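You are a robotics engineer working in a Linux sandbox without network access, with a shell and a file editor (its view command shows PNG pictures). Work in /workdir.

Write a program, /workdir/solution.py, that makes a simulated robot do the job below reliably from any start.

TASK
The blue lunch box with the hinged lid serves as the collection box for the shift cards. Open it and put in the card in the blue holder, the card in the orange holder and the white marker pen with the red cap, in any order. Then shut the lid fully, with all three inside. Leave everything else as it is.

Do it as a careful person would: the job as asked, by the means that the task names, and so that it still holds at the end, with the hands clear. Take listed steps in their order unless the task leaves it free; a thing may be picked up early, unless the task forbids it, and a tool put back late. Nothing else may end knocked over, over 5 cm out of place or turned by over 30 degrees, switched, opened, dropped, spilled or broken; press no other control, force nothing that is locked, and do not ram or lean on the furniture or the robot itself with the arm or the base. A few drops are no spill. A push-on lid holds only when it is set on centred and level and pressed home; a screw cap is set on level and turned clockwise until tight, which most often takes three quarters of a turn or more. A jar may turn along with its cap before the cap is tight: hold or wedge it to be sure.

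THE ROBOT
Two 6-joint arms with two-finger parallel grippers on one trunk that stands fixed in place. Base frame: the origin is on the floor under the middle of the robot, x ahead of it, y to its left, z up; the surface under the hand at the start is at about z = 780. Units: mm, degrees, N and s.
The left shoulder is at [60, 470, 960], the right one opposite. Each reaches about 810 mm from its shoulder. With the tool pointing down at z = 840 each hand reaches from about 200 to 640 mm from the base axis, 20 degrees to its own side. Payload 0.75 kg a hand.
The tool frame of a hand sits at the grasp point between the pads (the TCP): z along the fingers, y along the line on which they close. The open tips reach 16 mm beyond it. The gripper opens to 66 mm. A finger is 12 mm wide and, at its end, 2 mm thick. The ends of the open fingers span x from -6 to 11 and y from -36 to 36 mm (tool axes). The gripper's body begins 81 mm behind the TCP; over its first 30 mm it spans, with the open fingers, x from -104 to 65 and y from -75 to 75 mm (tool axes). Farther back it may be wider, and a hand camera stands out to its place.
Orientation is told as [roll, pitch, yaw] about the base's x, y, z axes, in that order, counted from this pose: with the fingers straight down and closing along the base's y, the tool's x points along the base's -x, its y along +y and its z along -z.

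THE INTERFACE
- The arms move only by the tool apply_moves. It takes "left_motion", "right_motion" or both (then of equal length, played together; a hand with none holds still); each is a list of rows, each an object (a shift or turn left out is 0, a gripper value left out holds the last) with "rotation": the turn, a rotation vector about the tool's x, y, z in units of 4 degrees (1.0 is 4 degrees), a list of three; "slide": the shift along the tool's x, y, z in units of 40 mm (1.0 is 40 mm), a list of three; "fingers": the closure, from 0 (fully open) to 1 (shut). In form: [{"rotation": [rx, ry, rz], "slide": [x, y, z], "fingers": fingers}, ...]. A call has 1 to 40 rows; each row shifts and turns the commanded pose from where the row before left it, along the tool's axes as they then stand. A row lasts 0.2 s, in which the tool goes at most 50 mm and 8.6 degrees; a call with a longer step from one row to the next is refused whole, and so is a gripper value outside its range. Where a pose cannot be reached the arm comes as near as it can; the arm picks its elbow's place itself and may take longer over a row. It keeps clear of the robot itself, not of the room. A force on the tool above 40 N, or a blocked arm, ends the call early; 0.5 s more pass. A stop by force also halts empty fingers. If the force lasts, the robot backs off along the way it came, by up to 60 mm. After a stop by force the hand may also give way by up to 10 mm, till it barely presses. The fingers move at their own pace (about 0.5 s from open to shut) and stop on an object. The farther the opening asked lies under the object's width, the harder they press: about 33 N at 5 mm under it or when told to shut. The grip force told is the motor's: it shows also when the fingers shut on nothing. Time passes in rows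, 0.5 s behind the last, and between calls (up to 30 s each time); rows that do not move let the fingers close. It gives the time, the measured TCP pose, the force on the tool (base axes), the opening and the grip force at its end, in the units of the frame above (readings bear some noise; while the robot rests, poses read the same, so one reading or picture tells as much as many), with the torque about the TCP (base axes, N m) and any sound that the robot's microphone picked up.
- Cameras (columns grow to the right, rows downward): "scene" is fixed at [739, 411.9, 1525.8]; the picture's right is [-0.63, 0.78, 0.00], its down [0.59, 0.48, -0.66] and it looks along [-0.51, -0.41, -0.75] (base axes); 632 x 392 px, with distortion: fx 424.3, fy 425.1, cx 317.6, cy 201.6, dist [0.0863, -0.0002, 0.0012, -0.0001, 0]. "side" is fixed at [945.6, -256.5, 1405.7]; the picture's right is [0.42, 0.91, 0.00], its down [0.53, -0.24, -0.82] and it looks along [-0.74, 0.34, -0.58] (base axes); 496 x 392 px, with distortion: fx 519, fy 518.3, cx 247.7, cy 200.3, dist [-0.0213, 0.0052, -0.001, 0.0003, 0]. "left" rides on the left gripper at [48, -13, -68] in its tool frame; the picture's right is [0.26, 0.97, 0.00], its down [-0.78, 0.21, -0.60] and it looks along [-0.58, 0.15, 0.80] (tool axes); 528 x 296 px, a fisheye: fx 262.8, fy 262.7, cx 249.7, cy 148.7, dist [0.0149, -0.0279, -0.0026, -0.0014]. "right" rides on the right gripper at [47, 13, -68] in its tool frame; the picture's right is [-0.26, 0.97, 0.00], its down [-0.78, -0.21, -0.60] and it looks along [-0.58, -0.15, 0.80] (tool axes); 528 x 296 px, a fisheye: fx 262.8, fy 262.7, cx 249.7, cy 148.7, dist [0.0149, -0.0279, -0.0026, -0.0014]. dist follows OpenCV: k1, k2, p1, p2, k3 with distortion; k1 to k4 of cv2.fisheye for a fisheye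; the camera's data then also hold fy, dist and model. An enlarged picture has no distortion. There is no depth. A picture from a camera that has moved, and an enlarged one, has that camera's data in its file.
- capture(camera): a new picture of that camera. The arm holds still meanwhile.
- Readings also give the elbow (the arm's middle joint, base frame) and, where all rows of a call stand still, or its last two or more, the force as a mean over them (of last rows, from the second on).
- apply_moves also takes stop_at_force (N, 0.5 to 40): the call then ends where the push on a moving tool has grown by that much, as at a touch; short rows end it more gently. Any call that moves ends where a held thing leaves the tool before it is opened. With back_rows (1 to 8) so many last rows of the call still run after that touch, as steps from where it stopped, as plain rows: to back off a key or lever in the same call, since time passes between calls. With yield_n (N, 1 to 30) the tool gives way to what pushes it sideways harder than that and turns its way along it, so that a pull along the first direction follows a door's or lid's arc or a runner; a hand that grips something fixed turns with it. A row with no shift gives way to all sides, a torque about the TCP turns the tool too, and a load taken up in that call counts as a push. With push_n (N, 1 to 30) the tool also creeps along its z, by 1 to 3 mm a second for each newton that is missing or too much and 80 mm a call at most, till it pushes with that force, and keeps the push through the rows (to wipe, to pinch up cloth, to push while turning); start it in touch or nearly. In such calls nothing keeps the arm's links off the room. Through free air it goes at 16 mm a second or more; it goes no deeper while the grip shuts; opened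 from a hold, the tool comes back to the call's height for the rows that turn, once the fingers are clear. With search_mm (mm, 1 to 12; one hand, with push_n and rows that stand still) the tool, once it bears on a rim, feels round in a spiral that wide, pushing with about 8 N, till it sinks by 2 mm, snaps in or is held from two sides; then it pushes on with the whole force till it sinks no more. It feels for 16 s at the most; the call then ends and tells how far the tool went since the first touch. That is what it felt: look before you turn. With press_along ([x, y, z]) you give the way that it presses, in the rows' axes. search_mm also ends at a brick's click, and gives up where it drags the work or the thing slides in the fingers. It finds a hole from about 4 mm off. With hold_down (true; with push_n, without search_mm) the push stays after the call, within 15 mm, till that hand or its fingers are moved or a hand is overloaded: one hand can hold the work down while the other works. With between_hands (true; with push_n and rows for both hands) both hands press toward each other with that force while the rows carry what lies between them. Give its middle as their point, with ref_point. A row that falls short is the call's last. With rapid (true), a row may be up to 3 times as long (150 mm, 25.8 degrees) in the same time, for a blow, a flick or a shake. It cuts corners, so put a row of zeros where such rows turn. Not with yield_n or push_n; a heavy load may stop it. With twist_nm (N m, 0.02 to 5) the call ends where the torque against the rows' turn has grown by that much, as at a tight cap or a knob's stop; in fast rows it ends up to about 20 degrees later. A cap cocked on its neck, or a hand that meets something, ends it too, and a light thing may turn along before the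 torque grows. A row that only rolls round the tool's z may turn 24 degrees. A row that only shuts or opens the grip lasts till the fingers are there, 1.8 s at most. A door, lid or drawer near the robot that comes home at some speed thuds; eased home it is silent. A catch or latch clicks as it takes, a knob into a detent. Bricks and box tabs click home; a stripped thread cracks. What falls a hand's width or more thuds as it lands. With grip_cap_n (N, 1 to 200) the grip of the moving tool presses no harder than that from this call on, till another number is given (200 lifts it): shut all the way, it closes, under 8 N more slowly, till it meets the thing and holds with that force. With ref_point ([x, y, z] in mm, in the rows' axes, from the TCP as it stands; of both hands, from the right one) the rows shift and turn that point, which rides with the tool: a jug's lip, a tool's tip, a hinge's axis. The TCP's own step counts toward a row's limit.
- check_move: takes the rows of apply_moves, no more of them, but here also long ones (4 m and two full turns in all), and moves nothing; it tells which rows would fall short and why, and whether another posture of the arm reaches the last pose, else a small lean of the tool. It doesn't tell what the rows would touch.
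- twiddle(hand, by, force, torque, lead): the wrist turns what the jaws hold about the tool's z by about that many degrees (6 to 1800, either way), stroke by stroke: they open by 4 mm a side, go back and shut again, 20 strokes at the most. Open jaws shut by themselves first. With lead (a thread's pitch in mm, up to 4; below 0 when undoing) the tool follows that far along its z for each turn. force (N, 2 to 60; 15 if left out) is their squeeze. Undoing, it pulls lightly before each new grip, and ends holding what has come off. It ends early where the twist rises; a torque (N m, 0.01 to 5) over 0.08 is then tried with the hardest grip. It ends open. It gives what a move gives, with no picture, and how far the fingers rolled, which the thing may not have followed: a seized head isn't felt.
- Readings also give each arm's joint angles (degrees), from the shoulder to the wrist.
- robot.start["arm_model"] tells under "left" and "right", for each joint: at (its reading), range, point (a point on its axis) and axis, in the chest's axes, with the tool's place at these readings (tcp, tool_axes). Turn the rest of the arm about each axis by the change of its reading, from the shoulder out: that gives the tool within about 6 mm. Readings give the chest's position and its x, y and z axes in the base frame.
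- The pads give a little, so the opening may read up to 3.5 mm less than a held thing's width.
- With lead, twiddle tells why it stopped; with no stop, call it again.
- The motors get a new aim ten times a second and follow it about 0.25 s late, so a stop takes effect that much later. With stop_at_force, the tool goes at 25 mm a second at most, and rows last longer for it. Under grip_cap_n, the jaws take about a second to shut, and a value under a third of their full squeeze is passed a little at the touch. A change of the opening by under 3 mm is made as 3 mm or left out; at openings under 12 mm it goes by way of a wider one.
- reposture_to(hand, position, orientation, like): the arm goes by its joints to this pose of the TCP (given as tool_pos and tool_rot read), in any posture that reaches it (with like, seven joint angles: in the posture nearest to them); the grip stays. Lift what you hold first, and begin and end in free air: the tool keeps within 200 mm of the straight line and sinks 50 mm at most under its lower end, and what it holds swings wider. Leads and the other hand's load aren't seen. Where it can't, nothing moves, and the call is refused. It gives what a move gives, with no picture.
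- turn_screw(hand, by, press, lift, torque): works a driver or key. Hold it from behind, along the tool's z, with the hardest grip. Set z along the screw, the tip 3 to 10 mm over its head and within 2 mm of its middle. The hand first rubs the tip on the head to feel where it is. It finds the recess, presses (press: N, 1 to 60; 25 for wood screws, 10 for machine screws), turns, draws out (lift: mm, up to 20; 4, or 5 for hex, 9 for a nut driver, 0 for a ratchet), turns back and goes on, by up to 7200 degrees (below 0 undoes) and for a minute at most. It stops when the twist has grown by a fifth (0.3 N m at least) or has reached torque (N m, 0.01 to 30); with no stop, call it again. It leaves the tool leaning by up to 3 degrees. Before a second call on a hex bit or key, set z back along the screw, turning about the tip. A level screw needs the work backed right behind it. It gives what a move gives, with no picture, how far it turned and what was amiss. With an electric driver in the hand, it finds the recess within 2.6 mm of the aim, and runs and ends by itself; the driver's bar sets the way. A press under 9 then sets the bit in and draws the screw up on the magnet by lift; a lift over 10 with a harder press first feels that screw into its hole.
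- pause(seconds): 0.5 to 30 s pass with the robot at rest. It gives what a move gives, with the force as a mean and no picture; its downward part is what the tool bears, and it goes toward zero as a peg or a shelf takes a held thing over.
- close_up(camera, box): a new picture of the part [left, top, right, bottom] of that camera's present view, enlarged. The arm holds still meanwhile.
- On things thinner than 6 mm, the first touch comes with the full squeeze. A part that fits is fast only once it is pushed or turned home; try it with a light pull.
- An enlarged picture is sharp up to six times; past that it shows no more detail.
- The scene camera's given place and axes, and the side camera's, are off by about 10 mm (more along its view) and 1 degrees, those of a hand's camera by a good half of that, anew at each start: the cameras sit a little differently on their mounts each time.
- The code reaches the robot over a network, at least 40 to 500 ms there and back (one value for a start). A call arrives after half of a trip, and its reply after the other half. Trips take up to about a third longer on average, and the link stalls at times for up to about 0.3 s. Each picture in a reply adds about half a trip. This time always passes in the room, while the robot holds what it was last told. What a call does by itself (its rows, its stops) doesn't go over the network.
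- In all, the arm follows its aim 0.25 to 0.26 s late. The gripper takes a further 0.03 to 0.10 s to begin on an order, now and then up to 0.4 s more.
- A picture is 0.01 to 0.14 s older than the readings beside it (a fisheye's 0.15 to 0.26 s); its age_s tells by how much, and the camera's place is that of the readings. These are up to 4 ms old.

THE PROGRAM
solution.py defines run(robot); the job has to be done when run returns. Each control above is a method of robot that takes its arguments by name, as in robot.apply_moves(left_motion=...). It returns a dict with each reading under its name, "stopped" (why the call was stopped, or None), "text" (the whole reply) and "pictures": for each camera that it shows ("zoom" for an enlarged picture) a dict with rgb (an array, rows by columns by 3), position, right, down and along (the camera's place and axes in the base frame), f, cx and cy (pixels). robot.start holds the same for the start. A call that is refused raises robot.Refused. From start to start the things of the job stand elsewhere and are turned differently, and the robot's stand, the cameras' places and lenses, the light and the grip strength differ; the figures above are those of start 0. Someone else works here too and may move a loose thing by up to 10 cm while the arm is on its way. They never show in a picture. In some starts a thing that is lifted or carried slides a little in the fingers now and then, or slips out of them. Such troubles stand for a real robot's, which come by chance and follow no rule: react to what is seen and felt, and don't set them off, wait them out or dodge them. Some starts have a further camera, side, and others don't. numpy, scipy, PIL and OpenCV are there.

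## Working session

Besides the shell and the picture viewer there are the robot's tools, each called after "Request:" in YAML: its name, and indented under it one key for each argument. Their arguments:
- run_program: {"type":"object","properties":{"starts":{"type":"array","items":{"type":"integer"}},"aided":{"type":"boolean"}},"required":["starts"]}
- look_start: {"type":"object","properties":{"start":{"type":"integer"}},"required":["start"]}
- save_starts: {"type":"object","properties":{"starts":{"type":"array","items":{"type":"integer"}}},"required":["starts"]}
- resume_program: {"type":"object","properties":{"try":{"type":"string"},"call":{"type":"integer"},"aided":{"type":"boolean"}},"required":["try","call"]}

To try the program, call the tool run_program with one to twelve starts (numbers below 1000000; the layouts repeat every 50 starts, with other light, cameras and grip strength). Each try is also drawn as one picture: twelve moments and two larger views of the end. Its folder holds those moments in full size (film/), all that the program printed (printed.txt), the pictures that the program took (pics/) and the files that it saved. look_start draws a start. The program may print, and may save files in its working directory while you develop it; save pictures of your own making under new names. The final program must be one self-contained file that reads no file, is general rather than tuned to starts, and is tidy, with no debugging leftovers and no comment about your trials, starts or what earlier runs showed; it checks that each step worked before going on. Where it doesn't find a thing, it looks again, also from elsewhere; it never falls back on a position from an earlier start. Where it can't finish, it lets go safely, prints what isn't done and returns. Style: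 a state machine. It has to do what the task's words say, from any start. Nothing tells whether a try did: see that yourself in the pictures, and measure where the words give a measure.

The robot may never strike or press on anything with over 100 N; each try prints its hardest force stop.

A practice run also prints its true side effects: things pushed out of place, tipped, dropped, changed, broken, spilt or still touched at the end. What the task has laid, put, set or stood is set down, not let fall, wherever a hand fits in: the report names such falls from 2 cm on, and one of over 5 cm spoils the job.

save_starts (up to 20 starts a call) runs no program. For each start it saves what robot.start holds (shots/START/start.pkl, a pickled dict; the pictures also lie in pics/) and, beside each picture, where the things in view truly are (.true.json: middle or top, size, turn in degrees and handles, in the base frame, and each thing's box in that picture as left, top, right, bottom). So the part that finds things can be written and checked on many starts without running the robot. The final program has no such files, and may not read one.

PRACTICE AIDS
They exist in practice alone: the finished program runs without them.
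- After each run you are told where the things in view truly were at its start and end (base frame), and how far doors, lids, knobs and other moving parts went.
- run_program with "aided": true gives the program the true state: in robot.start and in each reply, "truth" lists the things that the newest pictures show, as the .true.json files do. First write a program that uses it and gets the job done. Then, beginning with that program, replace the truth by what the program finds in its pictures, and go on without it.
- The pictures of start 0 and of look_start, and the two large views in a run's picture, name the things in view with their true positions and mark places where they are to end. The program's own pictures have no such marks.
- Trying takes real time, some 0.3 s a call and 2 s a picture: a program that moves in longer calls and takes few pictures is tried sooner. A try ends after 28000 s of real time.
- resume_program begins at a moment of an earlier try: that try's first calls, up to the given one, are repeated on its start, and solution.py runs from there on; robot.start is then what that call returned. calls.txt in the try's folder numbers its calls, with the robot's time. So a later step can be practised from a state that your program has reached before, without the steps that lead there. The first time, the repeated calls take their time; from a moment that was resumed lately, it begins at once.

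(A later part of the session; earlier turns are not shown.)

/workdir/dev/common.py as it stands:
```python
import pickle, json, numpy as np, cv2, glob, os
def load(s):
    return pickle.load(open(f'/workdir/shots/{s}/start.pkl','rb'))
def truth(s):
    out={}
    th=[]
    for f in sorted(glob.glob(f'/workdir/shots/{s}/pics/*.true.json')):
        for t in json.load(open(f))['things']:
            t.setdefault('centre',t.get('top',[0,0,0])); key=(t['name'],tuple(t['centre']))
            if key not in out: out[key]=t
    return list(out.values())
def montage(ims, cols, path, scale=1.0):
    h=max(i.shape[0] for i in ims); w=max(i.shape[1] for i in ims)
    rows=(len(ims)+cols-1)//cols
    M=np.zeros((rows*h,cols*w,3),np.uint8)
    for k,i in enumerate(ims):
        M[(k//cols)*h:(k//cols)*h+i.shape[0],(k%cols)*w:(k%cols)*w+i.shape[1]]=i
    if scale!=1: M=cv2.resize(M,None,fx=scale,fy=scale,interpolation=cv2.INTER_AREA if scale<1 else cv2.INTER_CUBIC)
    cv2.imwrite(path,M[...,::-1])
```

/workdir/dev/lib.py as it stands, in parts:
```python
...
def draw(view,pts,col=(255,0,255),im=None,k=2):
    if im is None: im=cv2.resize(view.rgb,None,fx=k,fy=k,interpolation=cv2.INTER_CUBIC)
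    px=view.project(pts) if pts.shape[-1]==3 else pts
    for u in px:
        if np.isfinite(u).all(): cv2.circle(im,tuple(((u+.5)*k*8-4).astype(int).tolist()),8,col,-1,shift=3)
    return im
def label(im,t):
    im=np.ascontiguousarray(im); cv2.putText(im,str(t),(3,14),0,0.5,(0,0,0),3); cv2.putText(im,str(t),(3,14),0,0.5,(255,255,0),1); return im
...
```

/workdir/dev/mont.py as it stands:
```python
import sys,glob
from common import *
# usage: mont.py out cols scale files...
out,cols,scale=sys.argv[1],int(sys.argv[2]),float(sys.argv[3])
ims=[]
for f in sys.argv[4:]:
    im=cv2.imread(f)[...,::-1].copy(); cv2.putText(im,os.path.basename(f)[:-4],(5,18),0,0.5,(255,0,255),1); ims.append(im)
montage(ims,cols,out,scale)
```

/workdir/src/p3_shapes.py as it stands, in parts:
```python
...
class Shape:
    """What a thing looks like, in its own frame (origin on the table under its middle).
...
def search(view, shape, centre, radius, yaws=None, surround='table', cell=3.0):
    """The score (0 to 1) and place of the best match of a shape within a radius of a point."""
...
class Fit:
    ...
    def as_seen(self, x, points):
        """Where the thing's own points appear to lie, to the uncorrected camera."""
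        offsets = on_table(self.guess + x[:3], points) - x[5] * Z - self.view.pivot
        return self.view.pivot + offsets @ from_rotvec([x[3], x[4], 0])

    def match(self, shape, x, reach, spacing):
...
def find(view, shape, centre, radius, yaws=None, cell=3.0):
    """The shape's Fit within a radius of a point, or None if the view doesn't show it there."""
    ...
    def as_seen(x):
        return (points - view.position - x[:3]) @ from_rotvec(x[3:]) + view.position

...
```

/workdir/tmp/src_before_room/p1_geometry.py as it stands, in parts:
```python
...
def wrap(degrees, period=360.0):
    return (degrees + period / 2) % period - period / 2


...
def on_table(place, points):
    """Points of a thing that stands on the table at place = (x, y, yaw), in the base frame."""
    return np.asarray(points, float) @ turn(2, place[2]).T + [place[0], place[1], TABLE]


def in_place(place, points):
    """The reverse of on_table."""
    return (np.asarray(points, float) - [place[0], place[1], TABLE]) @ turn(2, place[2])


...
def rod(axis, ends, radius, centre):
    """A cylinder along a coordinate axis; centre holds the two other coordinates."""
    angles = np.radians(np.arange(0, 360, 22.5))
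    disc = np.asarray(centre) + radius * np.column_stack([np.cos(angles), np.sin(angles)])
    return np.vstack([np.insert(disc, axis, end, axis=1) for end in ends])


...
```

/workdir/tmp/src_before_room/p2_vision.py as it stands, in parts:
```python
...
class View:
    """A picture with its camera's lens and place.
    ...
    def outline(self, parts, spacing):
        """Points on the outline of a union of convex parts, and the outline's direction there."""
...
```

```bash
cd /workdir; cat tmp/t_tr.py; cat dev/lib.py; cat dev/show.sh; cat runs/031_start101/log.txt | cut -c1-220 | head -150
```

```text
import sys; sys.path.insert(0,'/workdir/dev')
from lib import *
import pickle
np.set_printoptions(precision=1,suppress=True,linewidth=200)
d=pickle.load(open('/workdir/runs/031_start101/dump.pkl','rb'))
e=d[3]; print(e['told'][1], e['twist2'])
sc=Scene(); sc.box=np.array([401,32.2,181.]); sc.lid_open=True; sc.gauge=np.array([600,-210,0.]); sc.depths=np.full((185,185),100,np.float32)
class A: pass
a=A(); a.hand='left'; name='blue card'; grip=np.array([10.,0,0])
for flip in (0,180):
    place=np.array([528.2,211.4,51.3+flip]); p,R=grip_pose(name,place,0,grip)
    print(flip, 'angle to told', norm(to_rotvec(R@e['told'][1].T)))
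    if norm(to_rotvec(R@e['told'][1].T))>30: continue
    a.load=(item_points(name,place)[0]-p)@R; a.position=p+44*Z; a.axes=R; a.joints=inverse('left',a.position,R); a.points=lambda: np.vstack([finger_points(53),a.load])
    costs,gates,axes,places,levels=plan_crossings(sc,a,name,grip)
    c,goal,track,turns=plan_transport(sc,a,gates-10*Z,axes,costs)
    print(c,costs[goal],track[[0,8,16]], 16*to_rotvec(turns[1]@turns[0].T)[2], a.joints)
    lb=lid_block(sc.box,105)
    for t,T in zip(track,turns):
        pts=t+PALM@T.T
        loc=(pts-lb.centre)@lb.axes; gap=norm(np.maximum(np.abs(loc)-lb.half,0)); i=gap.argmin()
        print(t, 'gap %.0f'%gap[i], PALM[i], loc[i], inverse('left',t,T))
print('real')
a.load=(item_points(name,[528.2,211.4,51.3])[0]-grip_pose(name,np.array([528.2,211.4,51.3]),0,grip)[0])@a.axes
s0=a.position; e0=np.array([391.4,184.1,s0[2]]); via=(s0+e0)/2+60*Y
tr=np.vstack([np.linspace(s0,via,9),np.linspace(via,e0,9)[1:]]); 
for k,t in enumerate(tr):
    T=turn(2,-215*k/16)@a.axes
    pts=t+PALM@T.T
    loc=(pts-lb.centre)@lb.axes; gap=norm(np.maximum(np.abs(loc)-lb.half,0)); i=gap.argmin()
    print(t, 'gap %.0f'%gap[i], PALM[i], loc[i], 'cost %.2f'%pose_cost('left',t,T,sc.blocks('left'),a.points(),margin=3))
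T=axes_of([1.2,7.9,-69.6]); t=np.array([453,255.3,838.1]); pts=t+PALM@T.T
loc=(pts-lb.centre)@lb.axes; gap=norm(np.maximum(np.abs(loc)-lb.half,0)); i=gap.argmin(); print(gap[i],PALM[i],loc[i],lb.half, pts[i])
import sys,glob; sys.path.insert(0,'/workdir/dev')
from common import *
from lay import layout
for f in sorted(glob.glob('/workdir/src/p*.py')): exec(compile(open(f).read(),f,'exec'),globals())
def draw(view,pts,col=(255,0,255),im=None,k=2):
    if im is None: im=cv2.resize(view.rgb,None,fx=k,fy=k,interpolation=cv2.INTER_CUBIC)
    px=view.project(pts) if pts.shape[-1]==3 else pts
    for u in px:
        if np.isfinite(u).all(): cv2.circle(im,tuple(((u+.5)*k*8-4).astype(int).tolist()),8,col,-1,shift=3)
    return im
def label(im,t):
    im=np.ascontiguousarray(im); cv2.putText(im,str(t),(3,14),0,0.5,(0,0,0),3); cv2.putText(im,str(t),(3,14),0,0.5,(255,255,0),1); return im
def classes(v):
    m=v.maps; o=np.zeros(v.rgb.shape,np.float32)
    for n,c in dict(table=(0,140,0),blue=(0,60,255),orange=(255,150,0),red=(255,0,0),white=(255,255,255),dark=(90,0,90)).items(): o+=m[n][...,None]*c
    return o.clip(0,255).astype(np.uint8)
def aligned(s,c):
    S=load(s); L=layout(s); v=View(S['pictures'][c])
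    sc,pl=search(v,SHUT_BOX,L['box'],60,[L['box'][2]]); F=Fit(v,SHUT_BOX,pl,v.position,0.7,12); e=F.place-L['box']
    v.axes=F.tilt@v.axes; v.position=v.position+F.lift*Z
    Rz=turn(2,-e[2]); v.axes=Rz@v.axes; v.position=Rz@(v.position-[*F.place[:2],0])+[*L['box'][:2],0]
    return v
def wire(im,v,P,k=2,col=(255,0,255)):
    for i in range(8):
        for b in(1,2,4):
            if not i&b:
                px=v.project(np.linspace(P[i],P[i+b],10)); px=px[np.isfinite(px[:,0])]
                if len(px)>1: cv2.polylines(im,[((px+.5)*k).astype(np.int32)],False,col,1)
def rpy(r): return Rotation.from_euler('xyz',r,degrees=True).as_matrix()@DOWN
def handview(S,h,pic=None):
    v=View(pic or S['pictures'][h]); p=np.array(S[h+'_tool_pos']); R=rpy(S[h+'_tool_rot'])
    v.position=R.T@(v.position-p); v.axes=R.T@v.axes; q=calibrate_mount(v); v.hide(finger_parts(66))
    v.position=p+R@v.position; v.axes=R@v.axes; return v,p,R,q
#!/bin/bash
grep -v "find F\|lookout\|plan_lid\|choose\|survey$\|gauge\|     front\|grip 0.0" /workdir/runs/$1/log.txt | sed -E 's/ +/ /g; s/\[ /[/g' | cut -c1-${2:-170}
[0 0s] find_box
     find F632 shut 400 (sc 0.81 sup 1.00, ([401.9,  26.9,   1.8]), err, ([   9.9,   -4.6, -179.4]), x, ([ 0.2, -0.2, -5.2]))
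     front -0.17 [403.5  28.4   1.8]
     gauge 1.71 [ 624. -212.    0.] [ 600. -210.    0.]
     lookout left 0.7 [-60. -20. 180.]
     lookout right 0.8 [-40. -60. 180.]
     find H shut 60 (sc 0.72 sup 0.94, ([381.8,  33.6,   4.5]), err, ([ -10.2,    2. , -176.7]), x, ([ 2.4,  0.2, -1.2]))
     front -0.30 [381.8  33.6   4.5]
    = shut -0.0 box [383.1  29.3 181.8] [-8.9 -2.3  0.6] home [383.1  29.3   1.8] front 0.47 {} []
[10 24s] survey
     find F632 shut 260 (sc 0.88 sup 1.00, ([383.1,  29.3, 181.7]), err, ([-8.9, -2.2,  0.6]), x, ([ 0., -0., -0.]))
     find F632 open 260 (sc 0.55 sup 0.45, ([367.8,  29.1, 182. ]), err, ([-24.2,  -2.5,   0.8]), x, ([ 0., -0., -0.]))
     find F632 blue card 460 (sc 0.70 sup 0.99, ([518. , 211.3,  51.1]), err, ([-9. , -1.7,  1.1]), x, ([-0.,  0.,  0.]))
     find F632 orange card 460 (sc 0.65 sup 0.97, ([ 362.8, -154. ,   21.1]), err, ([-4.2, -1. ,  0.1]), x, ([-0.,  0.,  0.]))
     find F632 pen 460 (sc 0.52 sup 0.54, ([218.3,  25.6,  90.2]), err, ([-4.7, -3.4,  2.2]), x, ([-0.,  0.,  0.]))
    = shut -0.0 box [383.1  29.3 181.7] [-8.9 -2.2  0.6] home [383.1  29.3   1.8] front 0.47 {'b': [518.0, 211.0, 51.0], 'o': [363.0, -154.0, 21.0], 'p': [218.0, 26.0, 90.0]} []
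[13 33s] choose
     plan_lid Opening right 0.9 0.0
     plan_lid Shutting left 0.3 66.0
[13 40s] open_lid
     plan_lid Opening right 0.9 0.0
     lookout right 0.3 [ 0. 40. 70.]
    sight box (sup 0.98, err, ([ 7.1, -5. ,  0.6]), dev, ([0.5, 0.7, 0.4, 0.4, 0.4, 1.3])) twist [-2.8  2.7  0.6] lift 1.0
     front 0.27 [399.1  26.6 181.7]
     grip 0.0 0.0
    GATE moved False
     line right off [1.  1.3 2.8] F [-12.4, -18.2, -2.4] w 0.0
     line right off [-0.1 -0.9 -3.4] F [7.8, 12.4, -4.6] w 0.0
    played box lid 105.0 box [ 403.    32.6 -178.9]
[24 71s] survey
     find F632 shut 260 (sc 0.76 sup 0.47, ([405.7,  31.9, 181.4]), err, ([ 2.7, -0.7,  0.2]), x, ([-0.,  0.,  0.]))
     find F632 open 260 (sc 0.75 sup 0.87, ([401. ,  32.2, 181. ]), err, ([-2. , -0.4, -0.1]), x, ([ 0., -0.,  0.]))
     find F632 blue card 130 (sc 0.68 sup 0.99, ([518. , 211.3,  51.1]), err, ([-9. , -1.7,  1.1]), x, ([-0.,  0.,  0.]))
     find F632 orange card 130 (sc 0.45 sup 0.95, ([ 363.1, -153.8,   21. ]), err, ([-3.9, -0.8, -0. ]), x, ([ 0., -0., -0.]))
     find F632 pen 130 (sc 0.52 sup 0.54, ([218.2,  25.7,  90.2]), err, ([-4.8, -3.3,  2.2]), x, ([-0.,  0.,  0.]))
    = open 105.0 box [401.   32.2 181. ] [-2.  -0.4 -0.1] home [383.1  29.3   1.8] front 0.74 {'b': [518.0, 211.0, 51.0], 'o': [363.0, -154.0, 21.0], 'p': [218.0, 26.0, 90.0]} []
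[28 82s] choose
[28 83s] aim
     lookout left 0.4 [-20. -20.  80.]
    sight box (sup 0.76, err, ([-1.9,  0.5, -0.1]), dev, ([0.9, 1. , 0.2, 0.3, 0.5, 0.4])) twist [0.8 2.  3.1] lift 1.5
[32 94s] pick blue card left 0.3 [10.  0.  0.] True
     lookout left 0.3 [-20.   0.  90.]
     find H blue card 35 (sc 0.68 sup 0.97, ([527.3, 209.5,  51.5]), err, ([ 0.3, -3.5,  1.5]), x, ([ 4. , -0.5, -2.5]))
    sight blue card twist [-1.2 -1.5  2.7] lift -1.1
     lookout left 0.3 [20.  0. 45.]
     find H blue card 35 (sc 0.61 sup 0.98, ([528.2, 211.4,  51.3]), err, ([ 1.2, -1.6,  1.3]), x, ([ 1.1, -0.1, -0.1]))
    sight blue card twist [-1.8 -2.4  2.6] lift -1.2
     line left off [-0.7 -0.7  6.3] F [2.4, -0.5, 14.9] w 66.1
     line left off [-0.7 -0.9  2.8] F [-24.1, 10.1, 5.2] w 65.5
    touched: lift -2.5
     grip 0 53.1
     line left off [-0.5 -0.7 -0.5] F [-3.1, 0.8, -8.0] w 53.1
[45 124s] stow blue card left 0.3 [10.  0.  0.] True
     transport 2.8 of 1.7 len 186 spin -215
   call 47 ['heard: click'] lid -0.0
     find F632 open 260 None
    GATE moved False true-believed [ 0.9 -0.6 -2.2] underside 53.0 pick lift -2.5 box lift 1.5 box off [ 7.1 26.4  1.6]
     line left off [ 1.7  0.5 -3. ] F [0.4, 1.4, 7.0] w 53.1
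     line left off [ 1.1 -1.1  0.5] F [-0.3, 0.4, -9.0] w 66.1
     lookout left 0.1 [ 0. 20.  5.]
     inside 0.60 [404.   56.2  15. ] [ 1.   1.2 -1. ]
[55 159s] survey
     find F632 shut 260 (sc 0.75 sup 1.00, ([ 391.5, -119.4,  179.6]), err, ([-7.5, -2.1,  0.1]), x, ([-0.,  0.,  0.]))
     find F632 open 260 (sc 0.51 sup 0.42, ([ 376.6, -119.9,  179.6]), err, ([-22.4,  -2.6,   0.2]), x, ([ 0., -0., -0.]))
     find F632 orange card 130 None
     find F632 pen 130 (sc 0.51 sup 0.54, ([218.3,  25.6,  90.2]), err, ([-4.7, -3.4,  2.2]), x, ([-0.,  0.,  0.]))
    = shut -0.0 box [ 391.5 -119.4  179.6] [-7.5 -2.1  0.1] home [383.1  29.3   1.8] front 0.74 {'o': [363.0, -154.0, 21.0], 'p': [218.0, 26.0, 90.0]} ['blue card']
[58 173s] choose
     plan_lid Opening right 0.2 0.0
     plan_lid Shutting right 0.3 66.0
[58 176s] open_lid
     plan_lid Opening right 0.2 0.0
     lookout right 0.3 [ 0.  0. 70.]
    sight box (sup 0.89, err, ([ 2.7, -4.9,  0.1]), dev, ([0.7, 0.9, 0.8, 0.4, 0.4, 1.2])) twist [-3.   2.1 -0.1] lift -1.2
     front 0.18 [ 401.7 -122.2  179.6]
     grip 0.0 0.0
    GATE moved False
     line right off [ 1.6 -0.3  0.9] F [-10.5, -13.2, -0.8] w 0.0
     line right off [ 0.8 -0.2 -1.2] F [11.7, 16.1, -2.7] w 0.0
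    played box lid 105.0 box [ 411.  -115.6  178.9]
[68 209s] survey
     find F632 shut 260 (sc 0.63 sup 0.45, ([ 416.2, -119.1,  179.6]), err, ([ 5.2, -3.5,  0.7]), x, ([-0.,  0.,  0.]))
     find F632 open 260 (sc 0.65 sup 0.79, ([ 409.9, -115.8,  180.2]), err, ([-1.1, -0.2,  1.3]), x, ([ 0., -0., -0.]))
     find F632 orange card 130 None
     find F632 pen 130 (sc 0.52 sup 0.54, ([218.4,  25.8,  90.3]), err, ([-4.6, -3.2,  2.3]), x, ([-0.,  0.,  0.]))
    = open 105.0 box [ 409.9 -115.8  180.2] [-1.1 -0.2  1.3] home [383.1  29.3   1.8] front 0.92 {'o': [363.0, -154.0, 21.0], 'p': [218.0, 26.0, 90.0]} ['blue card']
[71 219s] choose
[71 221s] aim
     lookout right 0.4 [-80.  40.  80.]
    sight box (sup 0.86, err, ([ 6.2, -2.2,  1.3]), dev, ([0.6, 0.8, 0.3, 0.3, 0.6, 1.6])) twist [-1.8 -3.  -1.3] lift 5.2
[74 233s] pick pen right 0.8 [  0.   0. -20.] True
     lookout right 0.9 [ 0. 20. 90.]
     find H pen 35 (sc 0.45 sup 0.57, ([224. ,   9.5,  92.8]), err, ([  1. , -19.5,   4.8]), x, ([ 0.2, -0.1, -1.5]))
    sight pen twist [-1.9 -2.8 -1.4] lift 3.7
     lookout right 0.4 [40.  0. 45.]
     find H pen 35 (sc 0.29 sup 0.26, ([218.1,  11.1,  90.9]), err, ([ -4.9, -17.9,   2.9]), x, ([ 0.1, -0.1, -0.2]))
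   EXC Setback('the pen is not where it was')
[81 255s] recover
     line right off [ 0.1 -0.2  0.2] F [0.7, 2.0, -7.7] w 65.8
[84 258s] survey
     find F632 shut 260 (sc 0.63 sup 0.45, ([ 416.1, -119.1,  179.6]), err, ([ 5.1, -3.5,  0.7]), x, ([-0.,  0.,  0.]))
     find F632 open 260 (sc 0.65 sup 0.81, ([ 409.8, -115.8,  180.2]), err, ([-1.2, -0.2,  1.3]), x, ([ 0., -0., -0.]))
     find F632 orange card 130 None
     find F632 pen 460 (sc 0.52 sup 0.54, ([218.2,  25.8,  90.1]), err, ([-4.8, -3.2,  2.1]), x, ([-0.,  0.,  0.]))
    = open 105.0 box [ 409.8 -115.8  180.2] [-1.2 -0.2  1.3] home [383.1  29.3   1.8] front 0.92 {'o': [363.0, -154.0, 21.0], 'p': [218.0, 26.0, 90.0]} ['blue card']
[87 273s] choose
[87 274s] aim
     lookout right 0.4 [-80.  40.  80.]
    sight box (sup 0.85, err, ([ 5.4, -2.3,  1.3]), dev, ([0.5, 0.6, 0.3, 0.3, 0.5, 1.4])) twist [-1.7 -2.9 -1.5] lift 5.0
[91 284s] pick pen right 0.8 [  0.   0. -20.] True
     lookout right 0.9 [ 0. 20. 90.]
     find H pen 35 (sc 0.45 sup 0.55, ([223.9,   9.6,  92.9]), err, ([  0.9, -19.4,   4.9]), x, ([ 0.2, -0.1, -1.4]))
    sight pen twist [-1.8 -2.7 -1.6] lift 3.6
     lookout right 0.4 [40.  0. 45.]
     find H pen 35 (sc 0.29 sup 0.26, ([218. ,  10.9,  90.9]), err, ([ -5. , -18.1,   2.9]), x, ([ 0.1, -0. , -0.2]))
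   EXC Setback('the pen is not where it was')
[98 304s] recover
     line right off [-0.5  1.3 -1.1] F [2.1, 5.0, -7.6] w 65.8
[101 308s] survey
     find F632 shut 260 (sc 0.63 sup 0.45, ([ 416.2, -119.1,  179.5]), err, ([ 5.2, -3.5,  0.6]), x, ([-0.,  0.,  0.]))
     find F632 open 260 (sc 0.65 sup 0.79, ([ 410. , -115.7,  180.1]), err, ([-1. , -0.1,  1.2]), x, ([ 0., -0., -0.]))
     find F632 orange card 130 None
     find F632 pen 460 (sc 0.52 sup 0.53, ([218. ,  25.9,  90. ]), err, ([-5. , -3.1,  2. ]), x, ([-0.,  0.,  0.]))
     inside 0.03 [ 494.  -127.7  277.5] [ 271.  -156.7    9.5]
    = open 105.0 box [ 410.  -115.7  180.1] [-1.  -0.1  1.2] home [383.1  29.3   1.8] front 0.92 {'o': [363.0, -154.0, 21.0]} ['blue card']
[104 323s] search
     lookout left 1.0 [-80.  80. 180.]
     lookout right 0.6 [  0.   0. 180.]
     find H pen 460 None
     inside 0.04 [443.  -37.7  15. ] [220.  -66.7 -73. ]
     lookout left 0.7 [-60. -20. 180.]
     lookout right 2.3 [   0. -120.  180.]
     find H pen 460 None
     inside 0.06 [350.  -58.7 105. ] [127.  -87.7  17. ]
     lookout left 0.7 [-60. -20. 180.]
     lookout right 0.7 [-60.  20. 180.]
     find H pen 460 (sc 0.29 sup 0.81, ([204.7,  20.7,  88.9]), err, ([-18.3,  -8.3,   0.9]), x, ([1.2, 0.3, 1.5]))
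     inside 0.08 [ 365.  -187.7   52.5] [ 142.  -216.7  -35.5]
     lookout left 2.1 [  0. 120. 180.]
     lookout right 0.7 [-60.  40. 180.]
     find H pen 460 (sc 0.31 sup 0.64, ([217.9,  24. ,  90.6]), err, ([-5.1, -5. ,  2.6]), x, ([-0.7, -0. , -0.4]))
     inside 0.07 [356.  -85.7 195. ] [ 133.  -114.7  -73. ]
     lookout left 0.7 [-60. -20. 180.]
     lookout right 50.7 [-60.  40. 180.]
     find H pen 460 None
     inside 0.07 [428.  -34.7  90. ] [205.  -63.7   2. ]
     lookout left 1.0 [-100.  100.  180.]
     lookout right 1.9 [-120.  -60.  180.]
     find H pen 460 None
     inside 0.08 [389.  -34.7 270. ] [166.  -63.7   2. ]
```

```bash
cd /workdir; python3 dev/mont.py tmp/m.png 2 1.5 runs/031_start101/pics/100_right.png runs/031_start101/pics/103_right.png; ls runs | tr '\n' ' '; ls runs/*/dump.pkl | wc -l; python3 tmp/t_tr.py
```

```text
002_start1 004_start0 005_start0 006_start0 007_start0 008_start0 008_start1 008_start2 009_start0 010_start0 011_start0 011_start1 011_start10 011_start11 011_start2 011_start3 011_start4 011_start5 011_start6 011_start7 011_start8 011_start9 012_start0 012_start1 012_start4 013_start18 013_start31 014_start18 015_start18 016_start18 017_start1 018_start1 018_start18 019_start0 019_start20 019_start26 019_start5 020_start2 020_start20 020_start26 020_start3 020_start4 020_start6 021_start6 022_start20 022_start3 022_start6 022_start7 022_start8 022_start9 023_start7 024_start10 024_start11 024_start12 024_start13 024_start16 024_start17 024_start21 024_start7 025_start12 025_start18 025_start24 025_start27 025_start30 025_start31 025_start33 025_start34 025_start36 025_start39 026_start51 026_start65 026_start78 026_start85 027_start64 027_start72 027_start85 027_start88 028_start64 028_start72 028_start85 029_start50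 029_start51 029_start55 029_start69 030_start51 030_start55 030_start69 031_start100 031_start101 031_start119 031_start123 031_start125 031_start129 031_start132 031_start137 032_start101 033_start101 57
[[-0.6 -0.8 -0.1]
 [-0.8  0.6 -0.2]
 [ 0.2 -0.  -1. ]] [[ 1. -0. -0.]
 [ 0.  1.  0.]
 [ 0. -0.  1.]]
0 angle to told 3.4093875064219428
2.4200912432931045 1.6420785517614238 [[532.5 216.8 839.9]
 [370.1 292.4 839.9]
 [391.4 184.1 839.9]] -230.2999999999998 [24.6 45.9 61.4 10.  75.4 73.1]
[532.5 216.8 839.9] gap 17 [ 65. -35. -68.] [  33.3 -119.7   19.5] [24.6 45.9 61.4 10.  75.4 73.1]
[512.2 226.2 839.9] gap 23 [ 36. -75. -96.] [  59.  -120.3   28.2] [24.9 42.7 67.4  9.1 74.8 59. ]
[491.9 235.7 839.9] gap 18 [ 36. -75. -68.] [  21.1 -123.4   -6.6] [25.5 39.6 73.2  7.7 74.1 45.4]
[471.6 245.1 839.9] gap 38 [-30. -75. -68.] [  16.4 -142.4   20.2] [26.3 36.4 79.1  5.9 72.9 32.2]
[451.3 254.6 839.9] gap 37 [-30. -75. -96.] [  34.2 -141.2  -19.9] [27.2 33.2 85.   3.8 71.2 19.5]
[431.  264.  839.9] gap 58 [-104.  -25. -130.] [  67.2 -161.9   23.5] [28.4 29.8 91.1  1.4 69.1  7.1]
[410.7 273.5 839.9] gap 42 [-104.  -25. -130.] [  56.6 -147.3  -15.9] [29.7 26.3 97.3 -1.  66.4 -4.8]
[390.4 282.9 839.9] gap 58 [-104.  -25.  -85.] [   0.6 -144.6  -53.8] [ 31.2  22.6 103.7  -3.5  63.3 -16.5]
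[370.1 292.4 839.9] gap 75 [-104.   25.  -85.] [  -0.2 -165.2  -56.7] [ 32.7  18.7 110.2  -6.   59.8 -27.8]
[372.7 278.8 839.9] gap 75 [-104.   25.  -85.] [  -6.3 -136.6  -79.5] [ 35.1  19.4 109.1  -7.9  59.2 -38.6]
[375.4 265.3 839.9] gap 91 [-30.  75. -96.] [  23.8 -182.6  -58.6] [ 37.3  19.9 108.2  -9.7  58.  -49.7]
[378.1 251.7 839.9] gap 73 [-30.  75. -68.] [  -5.6 -157.4  -62.1] [ 39.2  20.3 107.5 -11.1  56.5 -61.3]
[380.7 238.2 839.9] gap 70 [-30.  75. -68.] [  -9.5 -131.2  -76.5] [ 40.8  20.7 106.9 -12.1  54.7 -73.4]
[383.4 224.7 839.9] gap 63 [ 36.  75. -68.] [   9.3 -154.2  -50.7] [ 42.1  21.  106.3 -12.6  52.7 -86.1]
[386.1 211.1 839.9] gap 52 [ 36.  75. -68.] [   6.9 -124.8  -59.6] [ 43.   21.4 105.6 -12.4  50.6 -99.5]
[388.8 197.6 839.9] gap 60 [ 65.  35. -68.] [  13.  -144.7  -56.2] [  43.6   21.9  104.8  -11.4   48.7 -113.7]
[391.4 184.1 839.9] gap 51 [ 65.  35. -68.] [  11.8 -117.   -60.7] [  44.    22.6  103.7   -9.7   47.1 -128.8]
180 angle to told 177.06915727564518
real
[532.5 216.8 839.9] gap 17 [ 65. -35. -68.] [  33.3 -119.7   19.5] cost 0.06
[523.7 222.3 839.9] gap 24 [ 65. -35. -68.] [  27.3 -128.6   -2.8] cost 0.00
[514.9 227.7 839.9] gap 12 [ 36. -75. -68.] [  27.7 -115.3   18. ] cost 0.31
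[506.1 233.2 839.9] gap 16 [ 36. -75. -68.] [  20.7 -121.1   -8.2] cost 0.08
[497.2 238.6 839.9] gap 28 [-30. -75. -96.] [  47.4 -127.1   29.3] cost 0.00
[488.4 244.1 839.9] gap 20 [-30. -75. -96.] [  40.2 -125.1    2.4] cost 0.01
[479.6 249.5 839.9] gap 27 [-30. -75. -96.] [  32.6 -127.9  -25.8] cost 0.00
[470.8 255.  839.9] gap 21 [-104.  -25. -130.] [  68.7 -117.    29. ] cost 0.00
[462.  260.4 839.9] gap 4 [-104.  -25. -130.] [  59.6 -108.5   -4.8] cost 1.12
[453.1 250.9 839.9] gap 3 [-104.   25. -130.] [  62.  -108.1    4.2] cost 0.98
[444.3 241.4 839.9] gap 9 [-104.   25.  -85.] [  9.6 -94.4 -20.1] cost 0.73
[435.5 231.8 839.9] gap 38 [-30.  75. -96.] [  38.3 -143.4   -4.6] cost 0.00
[426.7 222.3 839.9] gap 21 [-30.  75. -68.] [   6.  -124.2  -18.8] cost 0.00
[417.9 212.7 839.9] gap 32 [-30.  75. -68.] [  -0.7 -103.7  -43.6] cost 0.00
[409.  203.2 839.9] gap 30 [ 36.  75. -68.] [  15.6 -131.1  -26.9] cost 0.00
[400.2 193.6 839.9] gap 35 [ 36.  75. -68.] [  10.4 -107.   -46.3] cost 0.00
[391.4 184.1 839.9] gap 50 [ 65.  35. -68.] [  13.7 -132.1  -53.6] cost 0.10
10.474726610168958 [-104.   25. -130.] [  64.1 -115.5   -0.4] [ 71.5 105.   11.5] [516.  149.7 953.1]
```

View /workdir/tmp/m.png

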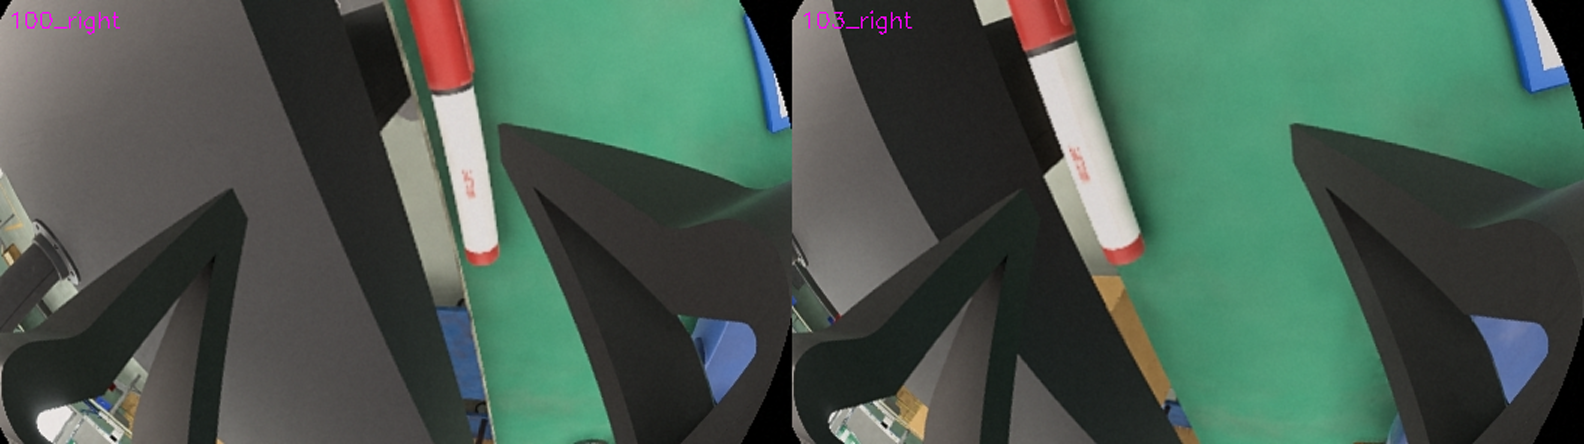

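```bash
cd /workdir; cat > tmp/t_pen.py <<'E'
import sys; sys.path.insert(0,'/workdir/dev')
from lib import *
import pickle
np.set_printoptions(precision=1,suppress=True,linewidth=200)
def mk(e):
    v=View(dict(rgb=e['rgb'],position=e['position'],right=e['axes'][:,0],down=e['axes'][:,1],along=e['axes'][:,2],f=e['focal'][0],fy=e['focal'][1],cx=e['centre'][0],cy=e['centre'][1],model='fisheye',dist=e['dist']))
    v.seen=e['seen'].astype(np.float32); v.pivot=e['pivot']; v.doubt=(2.5,4.0)
    v.maps['not red']=1-v.maps['red']; v.maps['not white']=1-v.maps['white']; v.maps['not pen']=1-v.maps['pen']
    return v
barrel, cap = rod(0, (-67.5, 21), 8.2, (0, 8.6)), rod(0, (21, 66.5), 9, (0, 9))
wb=rod(0, (-62, 19), 8.2, (0, 8.6))
P=[('white', barrel), ('red', cap)]
V={'old':Shape(P,[([barrel,cap],'paleness','pen','table')],9,360),
   'cap':Shape(P,[([barrel,cap],'paleness','pen','table'),([cap],'redness','red','not red')],9,360),
   'both':Shape(P,[([barrel,cap],'paleness','pen','table'),([cap],'redness','red','not red'),([wb],'whiteness','white','not white')],9,360),
   'two':Shape(P,[([cap],'redness','red','not red'),([wb],'whiteness','white','not white')],9,360)}
if __name__=='__main__':
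  R={k:[] for k in V}; names=[]
  for f in sorted(glob.glob('/workdir/runs/*/dump.pkl')):
    for i,e in enumerate(pickle.load(open(f,'rb'))):
        if e['kind']!='pen' or 'pen' not in e['truth']: continue
        v=mk(e); t=e['truth']['pen']; names.append(f.split('/')[-2]+':%d'%i)
        for k,s in V.items():
            ft=find(v,s,e['place'],35,e['place'][2]+np.arange(-18,19,6))
            if ft is None: R[k].append([np.nan]*8); continue
            d=in_place(t,on_table(ft.place,np.zeros(3)))
            R[k].append([d[0],d[1],wrap(ft.place[2]-t[2],180),ft.support,ft.score,*ft.x[3:]])
  for k in V:
    a=np.array(R[k]); print(k,len(a),'rms',np.sqrt(np.nanmean(a[:,[0,1,2,5,6,7]]**2,0)),'sup',100*np.nanpercentile(a[:,3],[0,5,50]),'sc',100*np.nanpercentile(a[:,4],[0,5,50]))
  a=np.array(R['old']); 
  for i in np.argsort(-np.abs(a[:,0]))[:12]: print(names[i],*[np.array(R[k])[i][[0,1,3,7]]*[1,1,100,1] for k in V])
  for k in V: print(k,'diff to old',np.sqrt(np.nanmean((np.array(R[k])-a)**2,0)), np.nanmean(np.array(R[k])-a,0))
E
python3 tmp/t_pen.py
```

```text
old 166 rms [6.4 5.5 1.6 0.9 0.6 2. ] sup [39.9 57.1 85.2] sc [31.8 42.9 62.5]
cap 166 rms [5.8 5.5 1.6 1.3 0.9 2.4] sup [53.5 61.9 85.3] sc [31.8 42.9 62.5]
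both 166 rms [5.6 5.6 1.6 1.6 1.1 3.3] sup [60.8 70.  84. ] sc [31.8 42.9 62.5]
two 166 rms [6.5 5.6 1.6 1.2 0.8 1.8] sup [48.  62.9 82.8] sc [31.8 42.9 62.5]
030_start55:0 [-22.1   0.9  84.7  -1.6] [-22.4   0.7  79.9  -1.7] [-20.    0.6  86.5  -2.5] [-15.1   2.2  87.6  -1.3]
029_start55:0 [-21.8   0.8  89.4  -2. ] [-22.9   0.5  83.8  -2.1] [-22.2   0.4  88.2  -2.5] [-13.1   1.9  77.7  -1.4]
019_start5:0 [-20.4   2.7  83.8  -2. ] [-22.7   2.1  78.7  -2.8] [-22.2   1.7  85.3  -3.9] [-11.8   3.9  93.   -2.1]
031_start101:6 [-19.7  -1.7  56.4  -1.4] [-7.5 -1.4 61.4 -4.3] [-5.5 -2.1 77.2 -7.2] [-7.  -1.1 80.2 -4.2]
031_start101:8 [-19.6  -1.6  54.6  -1.3] [-7.  -1.5 65.2 -4.8] [-5.6 -2.3 76.3 -7.6] [-7.1 -1.  80.2 -4.1]
031_start101:12 [-19.1  -1.3  53.9  -1.3] [-7.3 -1.2 58.8 -4.4] [-5.5 -2.  78.3 -7.6] [-7.  -0.9 81.  -4.1]
031_start101:10 [-19.   -1.7  54.   -1.4] [-7.5 -1.3 60.8 -4. ] [-5.6 -2.  79.4 -7.2] [-7.  -1.  79.2 -4.1]
030_start69:18 [-17.4  -0.5 100.   -2.3] [-17.8  -0.6  87.5  -2.4] [-17.8  -0.8  86.6  -3.7] [ 9.   0.1 60.9 -1.4]
028_start64:20 [-14.3  -2.6  98.7  -2.2] [-16.6  -2.7  86.4  -2.4] [-10.2  -3.   82.5  -3.5] [-7.7 -2.7 73.  -2. ]
027_start72:14 [12.7 -3.2 68.8 -1.2] [12.3 -2.8 71.7 -2.4] [12.3 -2.4 74.6 -3.1] [11.4 -3.  80.3 -2.5]
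027_start72:13 [11.7 -1.4 65.1 -0.6] [11.  -2.1 72.1 -0.3] [11.  -1.  75.7 -1. ] [ 9.1 -2.9 90.3  0.5]
029_start69:17 [-11.2  -5.2  95.7  -2.4] [-14.8  -5.4  89.4  -6.2] [-5.5 -4.  80.4 -0.7] [-8.3 -4.5 84.3 -2.2]
old diff to old [0. 0. 0. 0. 0. 0. 0. 0.] [0. 0. 0. 0. 0. 0. 0. 0.]
cap diff to old [2.4 0.7 0.3 0.1 0.  0.8 0.7 1.3] [ 0.5  0.   0.  -0.   0.  -0.1  0.  -0.2]
both diff to old [3.  1.  0.4 0.1 0.  1.2 0.9 2. ] [ 0.9 -0.   0.  -0.   0.  -0.1  0.  -1.3]
two diff to old [5.3 0.9 0.4 0.2 0.  1.  0.6 1.5] [ 1.5  0.  -0.  -0.   0.   0.   0.   0.3]
```

```bash
cd /workdir; cat > tmp/t_pen2.py <<'E'
import sys; sys.path.insert(0,'/workdir/tmp')
from t_pen import *
ims=[]
for n in sys.argv[1:]:
    r,i=n.split(':'); e=pickle.load(open(f'/workdir/runs/{r}/dump.pkl','rb'))[int(i)]
    v=mk(e); im=None
    for k,c in (('old',(255,0,255)),('two',(255,255,0))):
        s=V[k]; ft=find(v,s,e['place'],35,e['place'][2]+np.arange(-18,19,6))
        for parts,*_ in s.contours:
            p,_=v.outline([ft.as_seen(ft.x,q) for q in parts],3)
            im=draw(v,p,c,im,k=1.5)
    ims.append(label(im,n))
ims+= [0*ims[0]]*(len(ims)%2)
cv2.imwrite('/workdir/tmp/m.png',np.vstack([np.hstack(ims[i:i+2]) for i in range(0,len(ims),2)])[...,::-1])
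E
python3 tmp/t_pen2.py 030_start55:0 030_start69:18 031_start101:6 028_start64:20 031_start101:7 027_start72:14
```

```text
Traceback (most recent call last):
  File "/workdir/tmp/t_pen2.py", line 10, in <module>
    p,_=v.outline([ft.as_seen(ft.x,q) for q in parts],3)
                   ^^^^^^^^^^
AttributeError: 'NoneType' object has no attribute 'as_seen'
```

View /workdir/tmp/m.png

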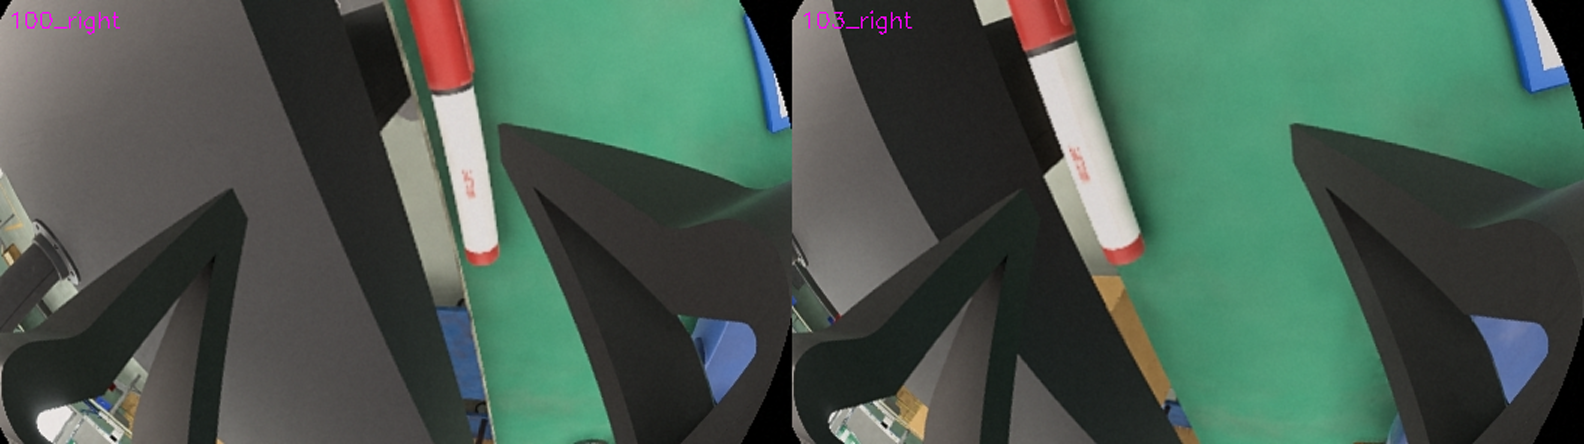

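```bash
cd /workdir; python3 tmp/t_pen2.py 030_start55:0 030_start69:18 031_start101:6 028_start64:20 029_start69:17 027_start72:14
```

```text
(no output)
```

View /workdir/tmp/m.png

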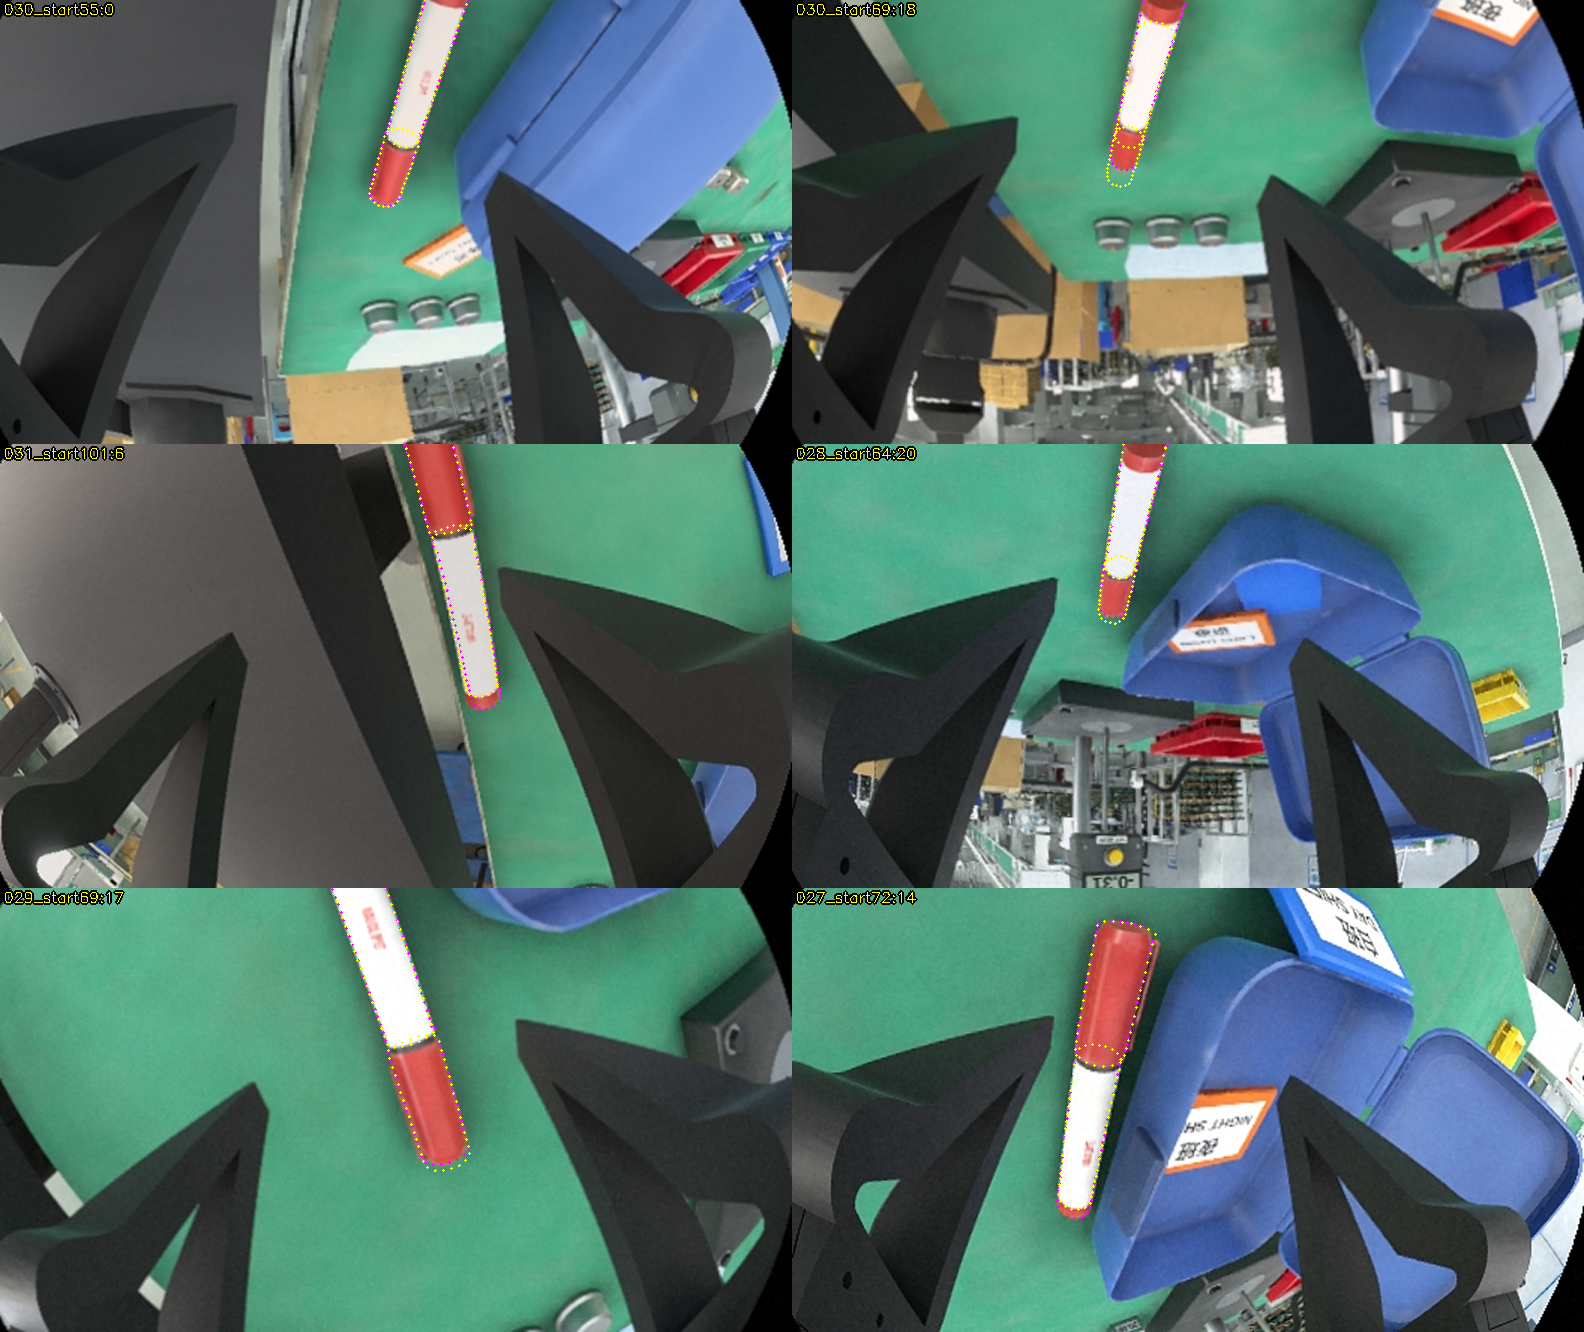

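```bash
cd /workdir; cat > tmp/t_pen3.py <<'E'
import sys; sys.path.insert(0,'/workdir/tmp')
from t_pen import *
import json
from PIL import Image
for n in ('100','103'):
    j=json.load(open(f'/workdir/runs/031_start101/pics/{n}_right.json')); j['rgb']=np.array(Image.open(f'/workdir/runs/031_start101/pics/{n}_right.png').convert('RGB'))
    v=View(j); v.doubt=(2.5,4); v.maps['not red']=1-v.maps['red']; v.maps['not white']=1-v.maps['white']
    for k,s in V.items():
        ft=find(v,s,np.array([222,20,90.]),35,90+np.arange(-18,19,6)); print(n,k,ft and (ft.place,round(ft.score,2),round(ft.support,2),ft.x[3:]))
E
python3 tmp/t_pen3.py; grep -h "inside" runs/02[4-9]*/log.txt runs/03*/log.txt | awk '{print $2}' | sort | uniq -c | tr '\n' ' '
```

```text
100 old (array([221.2,  27.8,  90.9]), 0.5, 0.75, array([ 1.8, -0.5, -3.1]))
100 cap (array([220.5,  25.5,  90.9]), 0.5, 0.74, array([ 1.4, -0.4, -2.6]))
100 both (array([220.8,  25.4,  90.6]), 0.5, 0.77, array([ 1.2, -0.4, -4.1]))
100 two (array([219.1,  23. ,  90.5]), 0.5, 0.81, array([ 0.6, -0.2, -1.5]))
103 old (array([214.3,  16.1,  90. ]), 0.28, 0.26, array([ 0.2, -0.1, -0.2]))
103 cap (array([221.8,  25.1,  90.9]), 0.28, 0.41, array([ 1.4, -1.7, -3.3]))
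103 both (array([221.7,  24.7,  91. ]), 0.28, 0.55, array([ 1.1, -1.7, -3.2]))
103 two (array([219.7,  23.1,  90.4]), 0.28, 0.8, array([ 0.2, -1.2, -2.5]))
      2 0.01       2 0.02       3 0.03       4 0.04       1 0.05       5 0.06      11 0.07       4 0.08       3 0.09       3 0.12       7 0.13       3 0.14       2 0.16       5 0.17       3 0.18       4 0.19       7 0.20       3 0.21       7 0.22      13 0.23       4 0.24       3 0.25       2 0.26       1 0.27       1 0.29       1 0.31       2 0.33       2 0.34       2 0.35       3 0.38       1 0.40       4 0.44       1 0.45       1 0.46       1 0.47       1 0.49       1 0.50       1 0.52       5 0.53       2 0.56       2 0.58       2 0.60       3 0.61       2 0.62       1 0.63       1 0.64       4 0.65       2 0.66       1 0.67       2 0.68       1 0.69       8 0.70       4 0.71       3 0.72       7 0.73      12 0.74       8 0.75       5 0.76       5 0.77       8 0.78       3 0.79       4 0.80       3 0.81       4 0.82       2 0.83       3 0.84       1 0.85       2 0.86       3 0.87       1 0.88       1 0.93 
```

```bash
cd /workdir; cat > tmp/t_sup.py <<'E'
import re,glob,numpy as np
R={}
for f in sorted(glob.glob('/workdir/runs/0[23]*/log.txt')):
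    cur=[]
    for l in open(f):
        m=re.search(r'find (F\d+) (shut|open) 260 \(sc ([\d.]+) sup ([\d.]+)',l)
        if m: cur.append((m[1],m[2],float(m[4])))
        m=re.match(r'\s+= (open|shut) ([-\d.]+)',l)
        if m:
            tr='open' if float(m[2])>90 else 'shut' if float(m[2])<3 else 'ajar'
            for c,s,v in cur: R.setdefault((tr,s,c),[]).append(v)
        if l.startswith('[') or m: cur=[]
for k,v in sorted(R.items()): print(k,len(v),np.percentile(v,[0,5,50,95,100]).round(2))
E
python3 tmp/t_sup.py; grep -h "transport" runs/0[23]*/log.txt | awk '{print int(($2-$4)*2)/2}' | sort -n | uniq -c | tr '\n' ';'; echo; grep -B3 "GATE" runs/0[23]*/log.txt | grep -c "find F"; grep -h "GATE" runs/0[23]*/log.txt | wc -l
```

```text
('ajar', 'open', 'F496') 4 [0.14 0.15 0.22 0.42 0.46]
('ajar', 'open', 'F632') 4 [0.14 0.14 0.16 0.41 0.46]
('ajar', 'shut', 'F496') 4 [0.65 0.66 0.72 0.76 0.77]
('ajar', 'shut', 'F632') 4 [0.63 0.63 0.66 0.69 0.69]
('open', 'open', 'F496') 184 [0.51 0.52 0.7  0.91 0.97]
('open', 'open', 'F632') 229 [0.45 0.5  0.69 0.95 0.98]
('open', 'shut', 'F496') 184 [0.3  0.34 0.46 0.68 0.76]
('open', 'shut', 'F632') 229 [0.29 0.33 0.47 0.61 0.71]
('shut', 'open', 'F496') 94 [0.11 0.11 0.32 0.67 0.73]
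('shut', 'open', 'F632') 121 [0.1  0.11 0.31 0.64 0.77]
('shut', 'shut', 'F496') 94 [0.68 0.86 0.99 1.   1.  ]
('shut', 'shut', 'F632') 121 [0.74 0.88 0.99 1.   1.  ]
    170 0;     25 0.5;      3 1;      7 1.5;      2 3;      2 3.5;      1 4;      2 4.5;      1 5;      2 7;      1 7.5;
12
310
```

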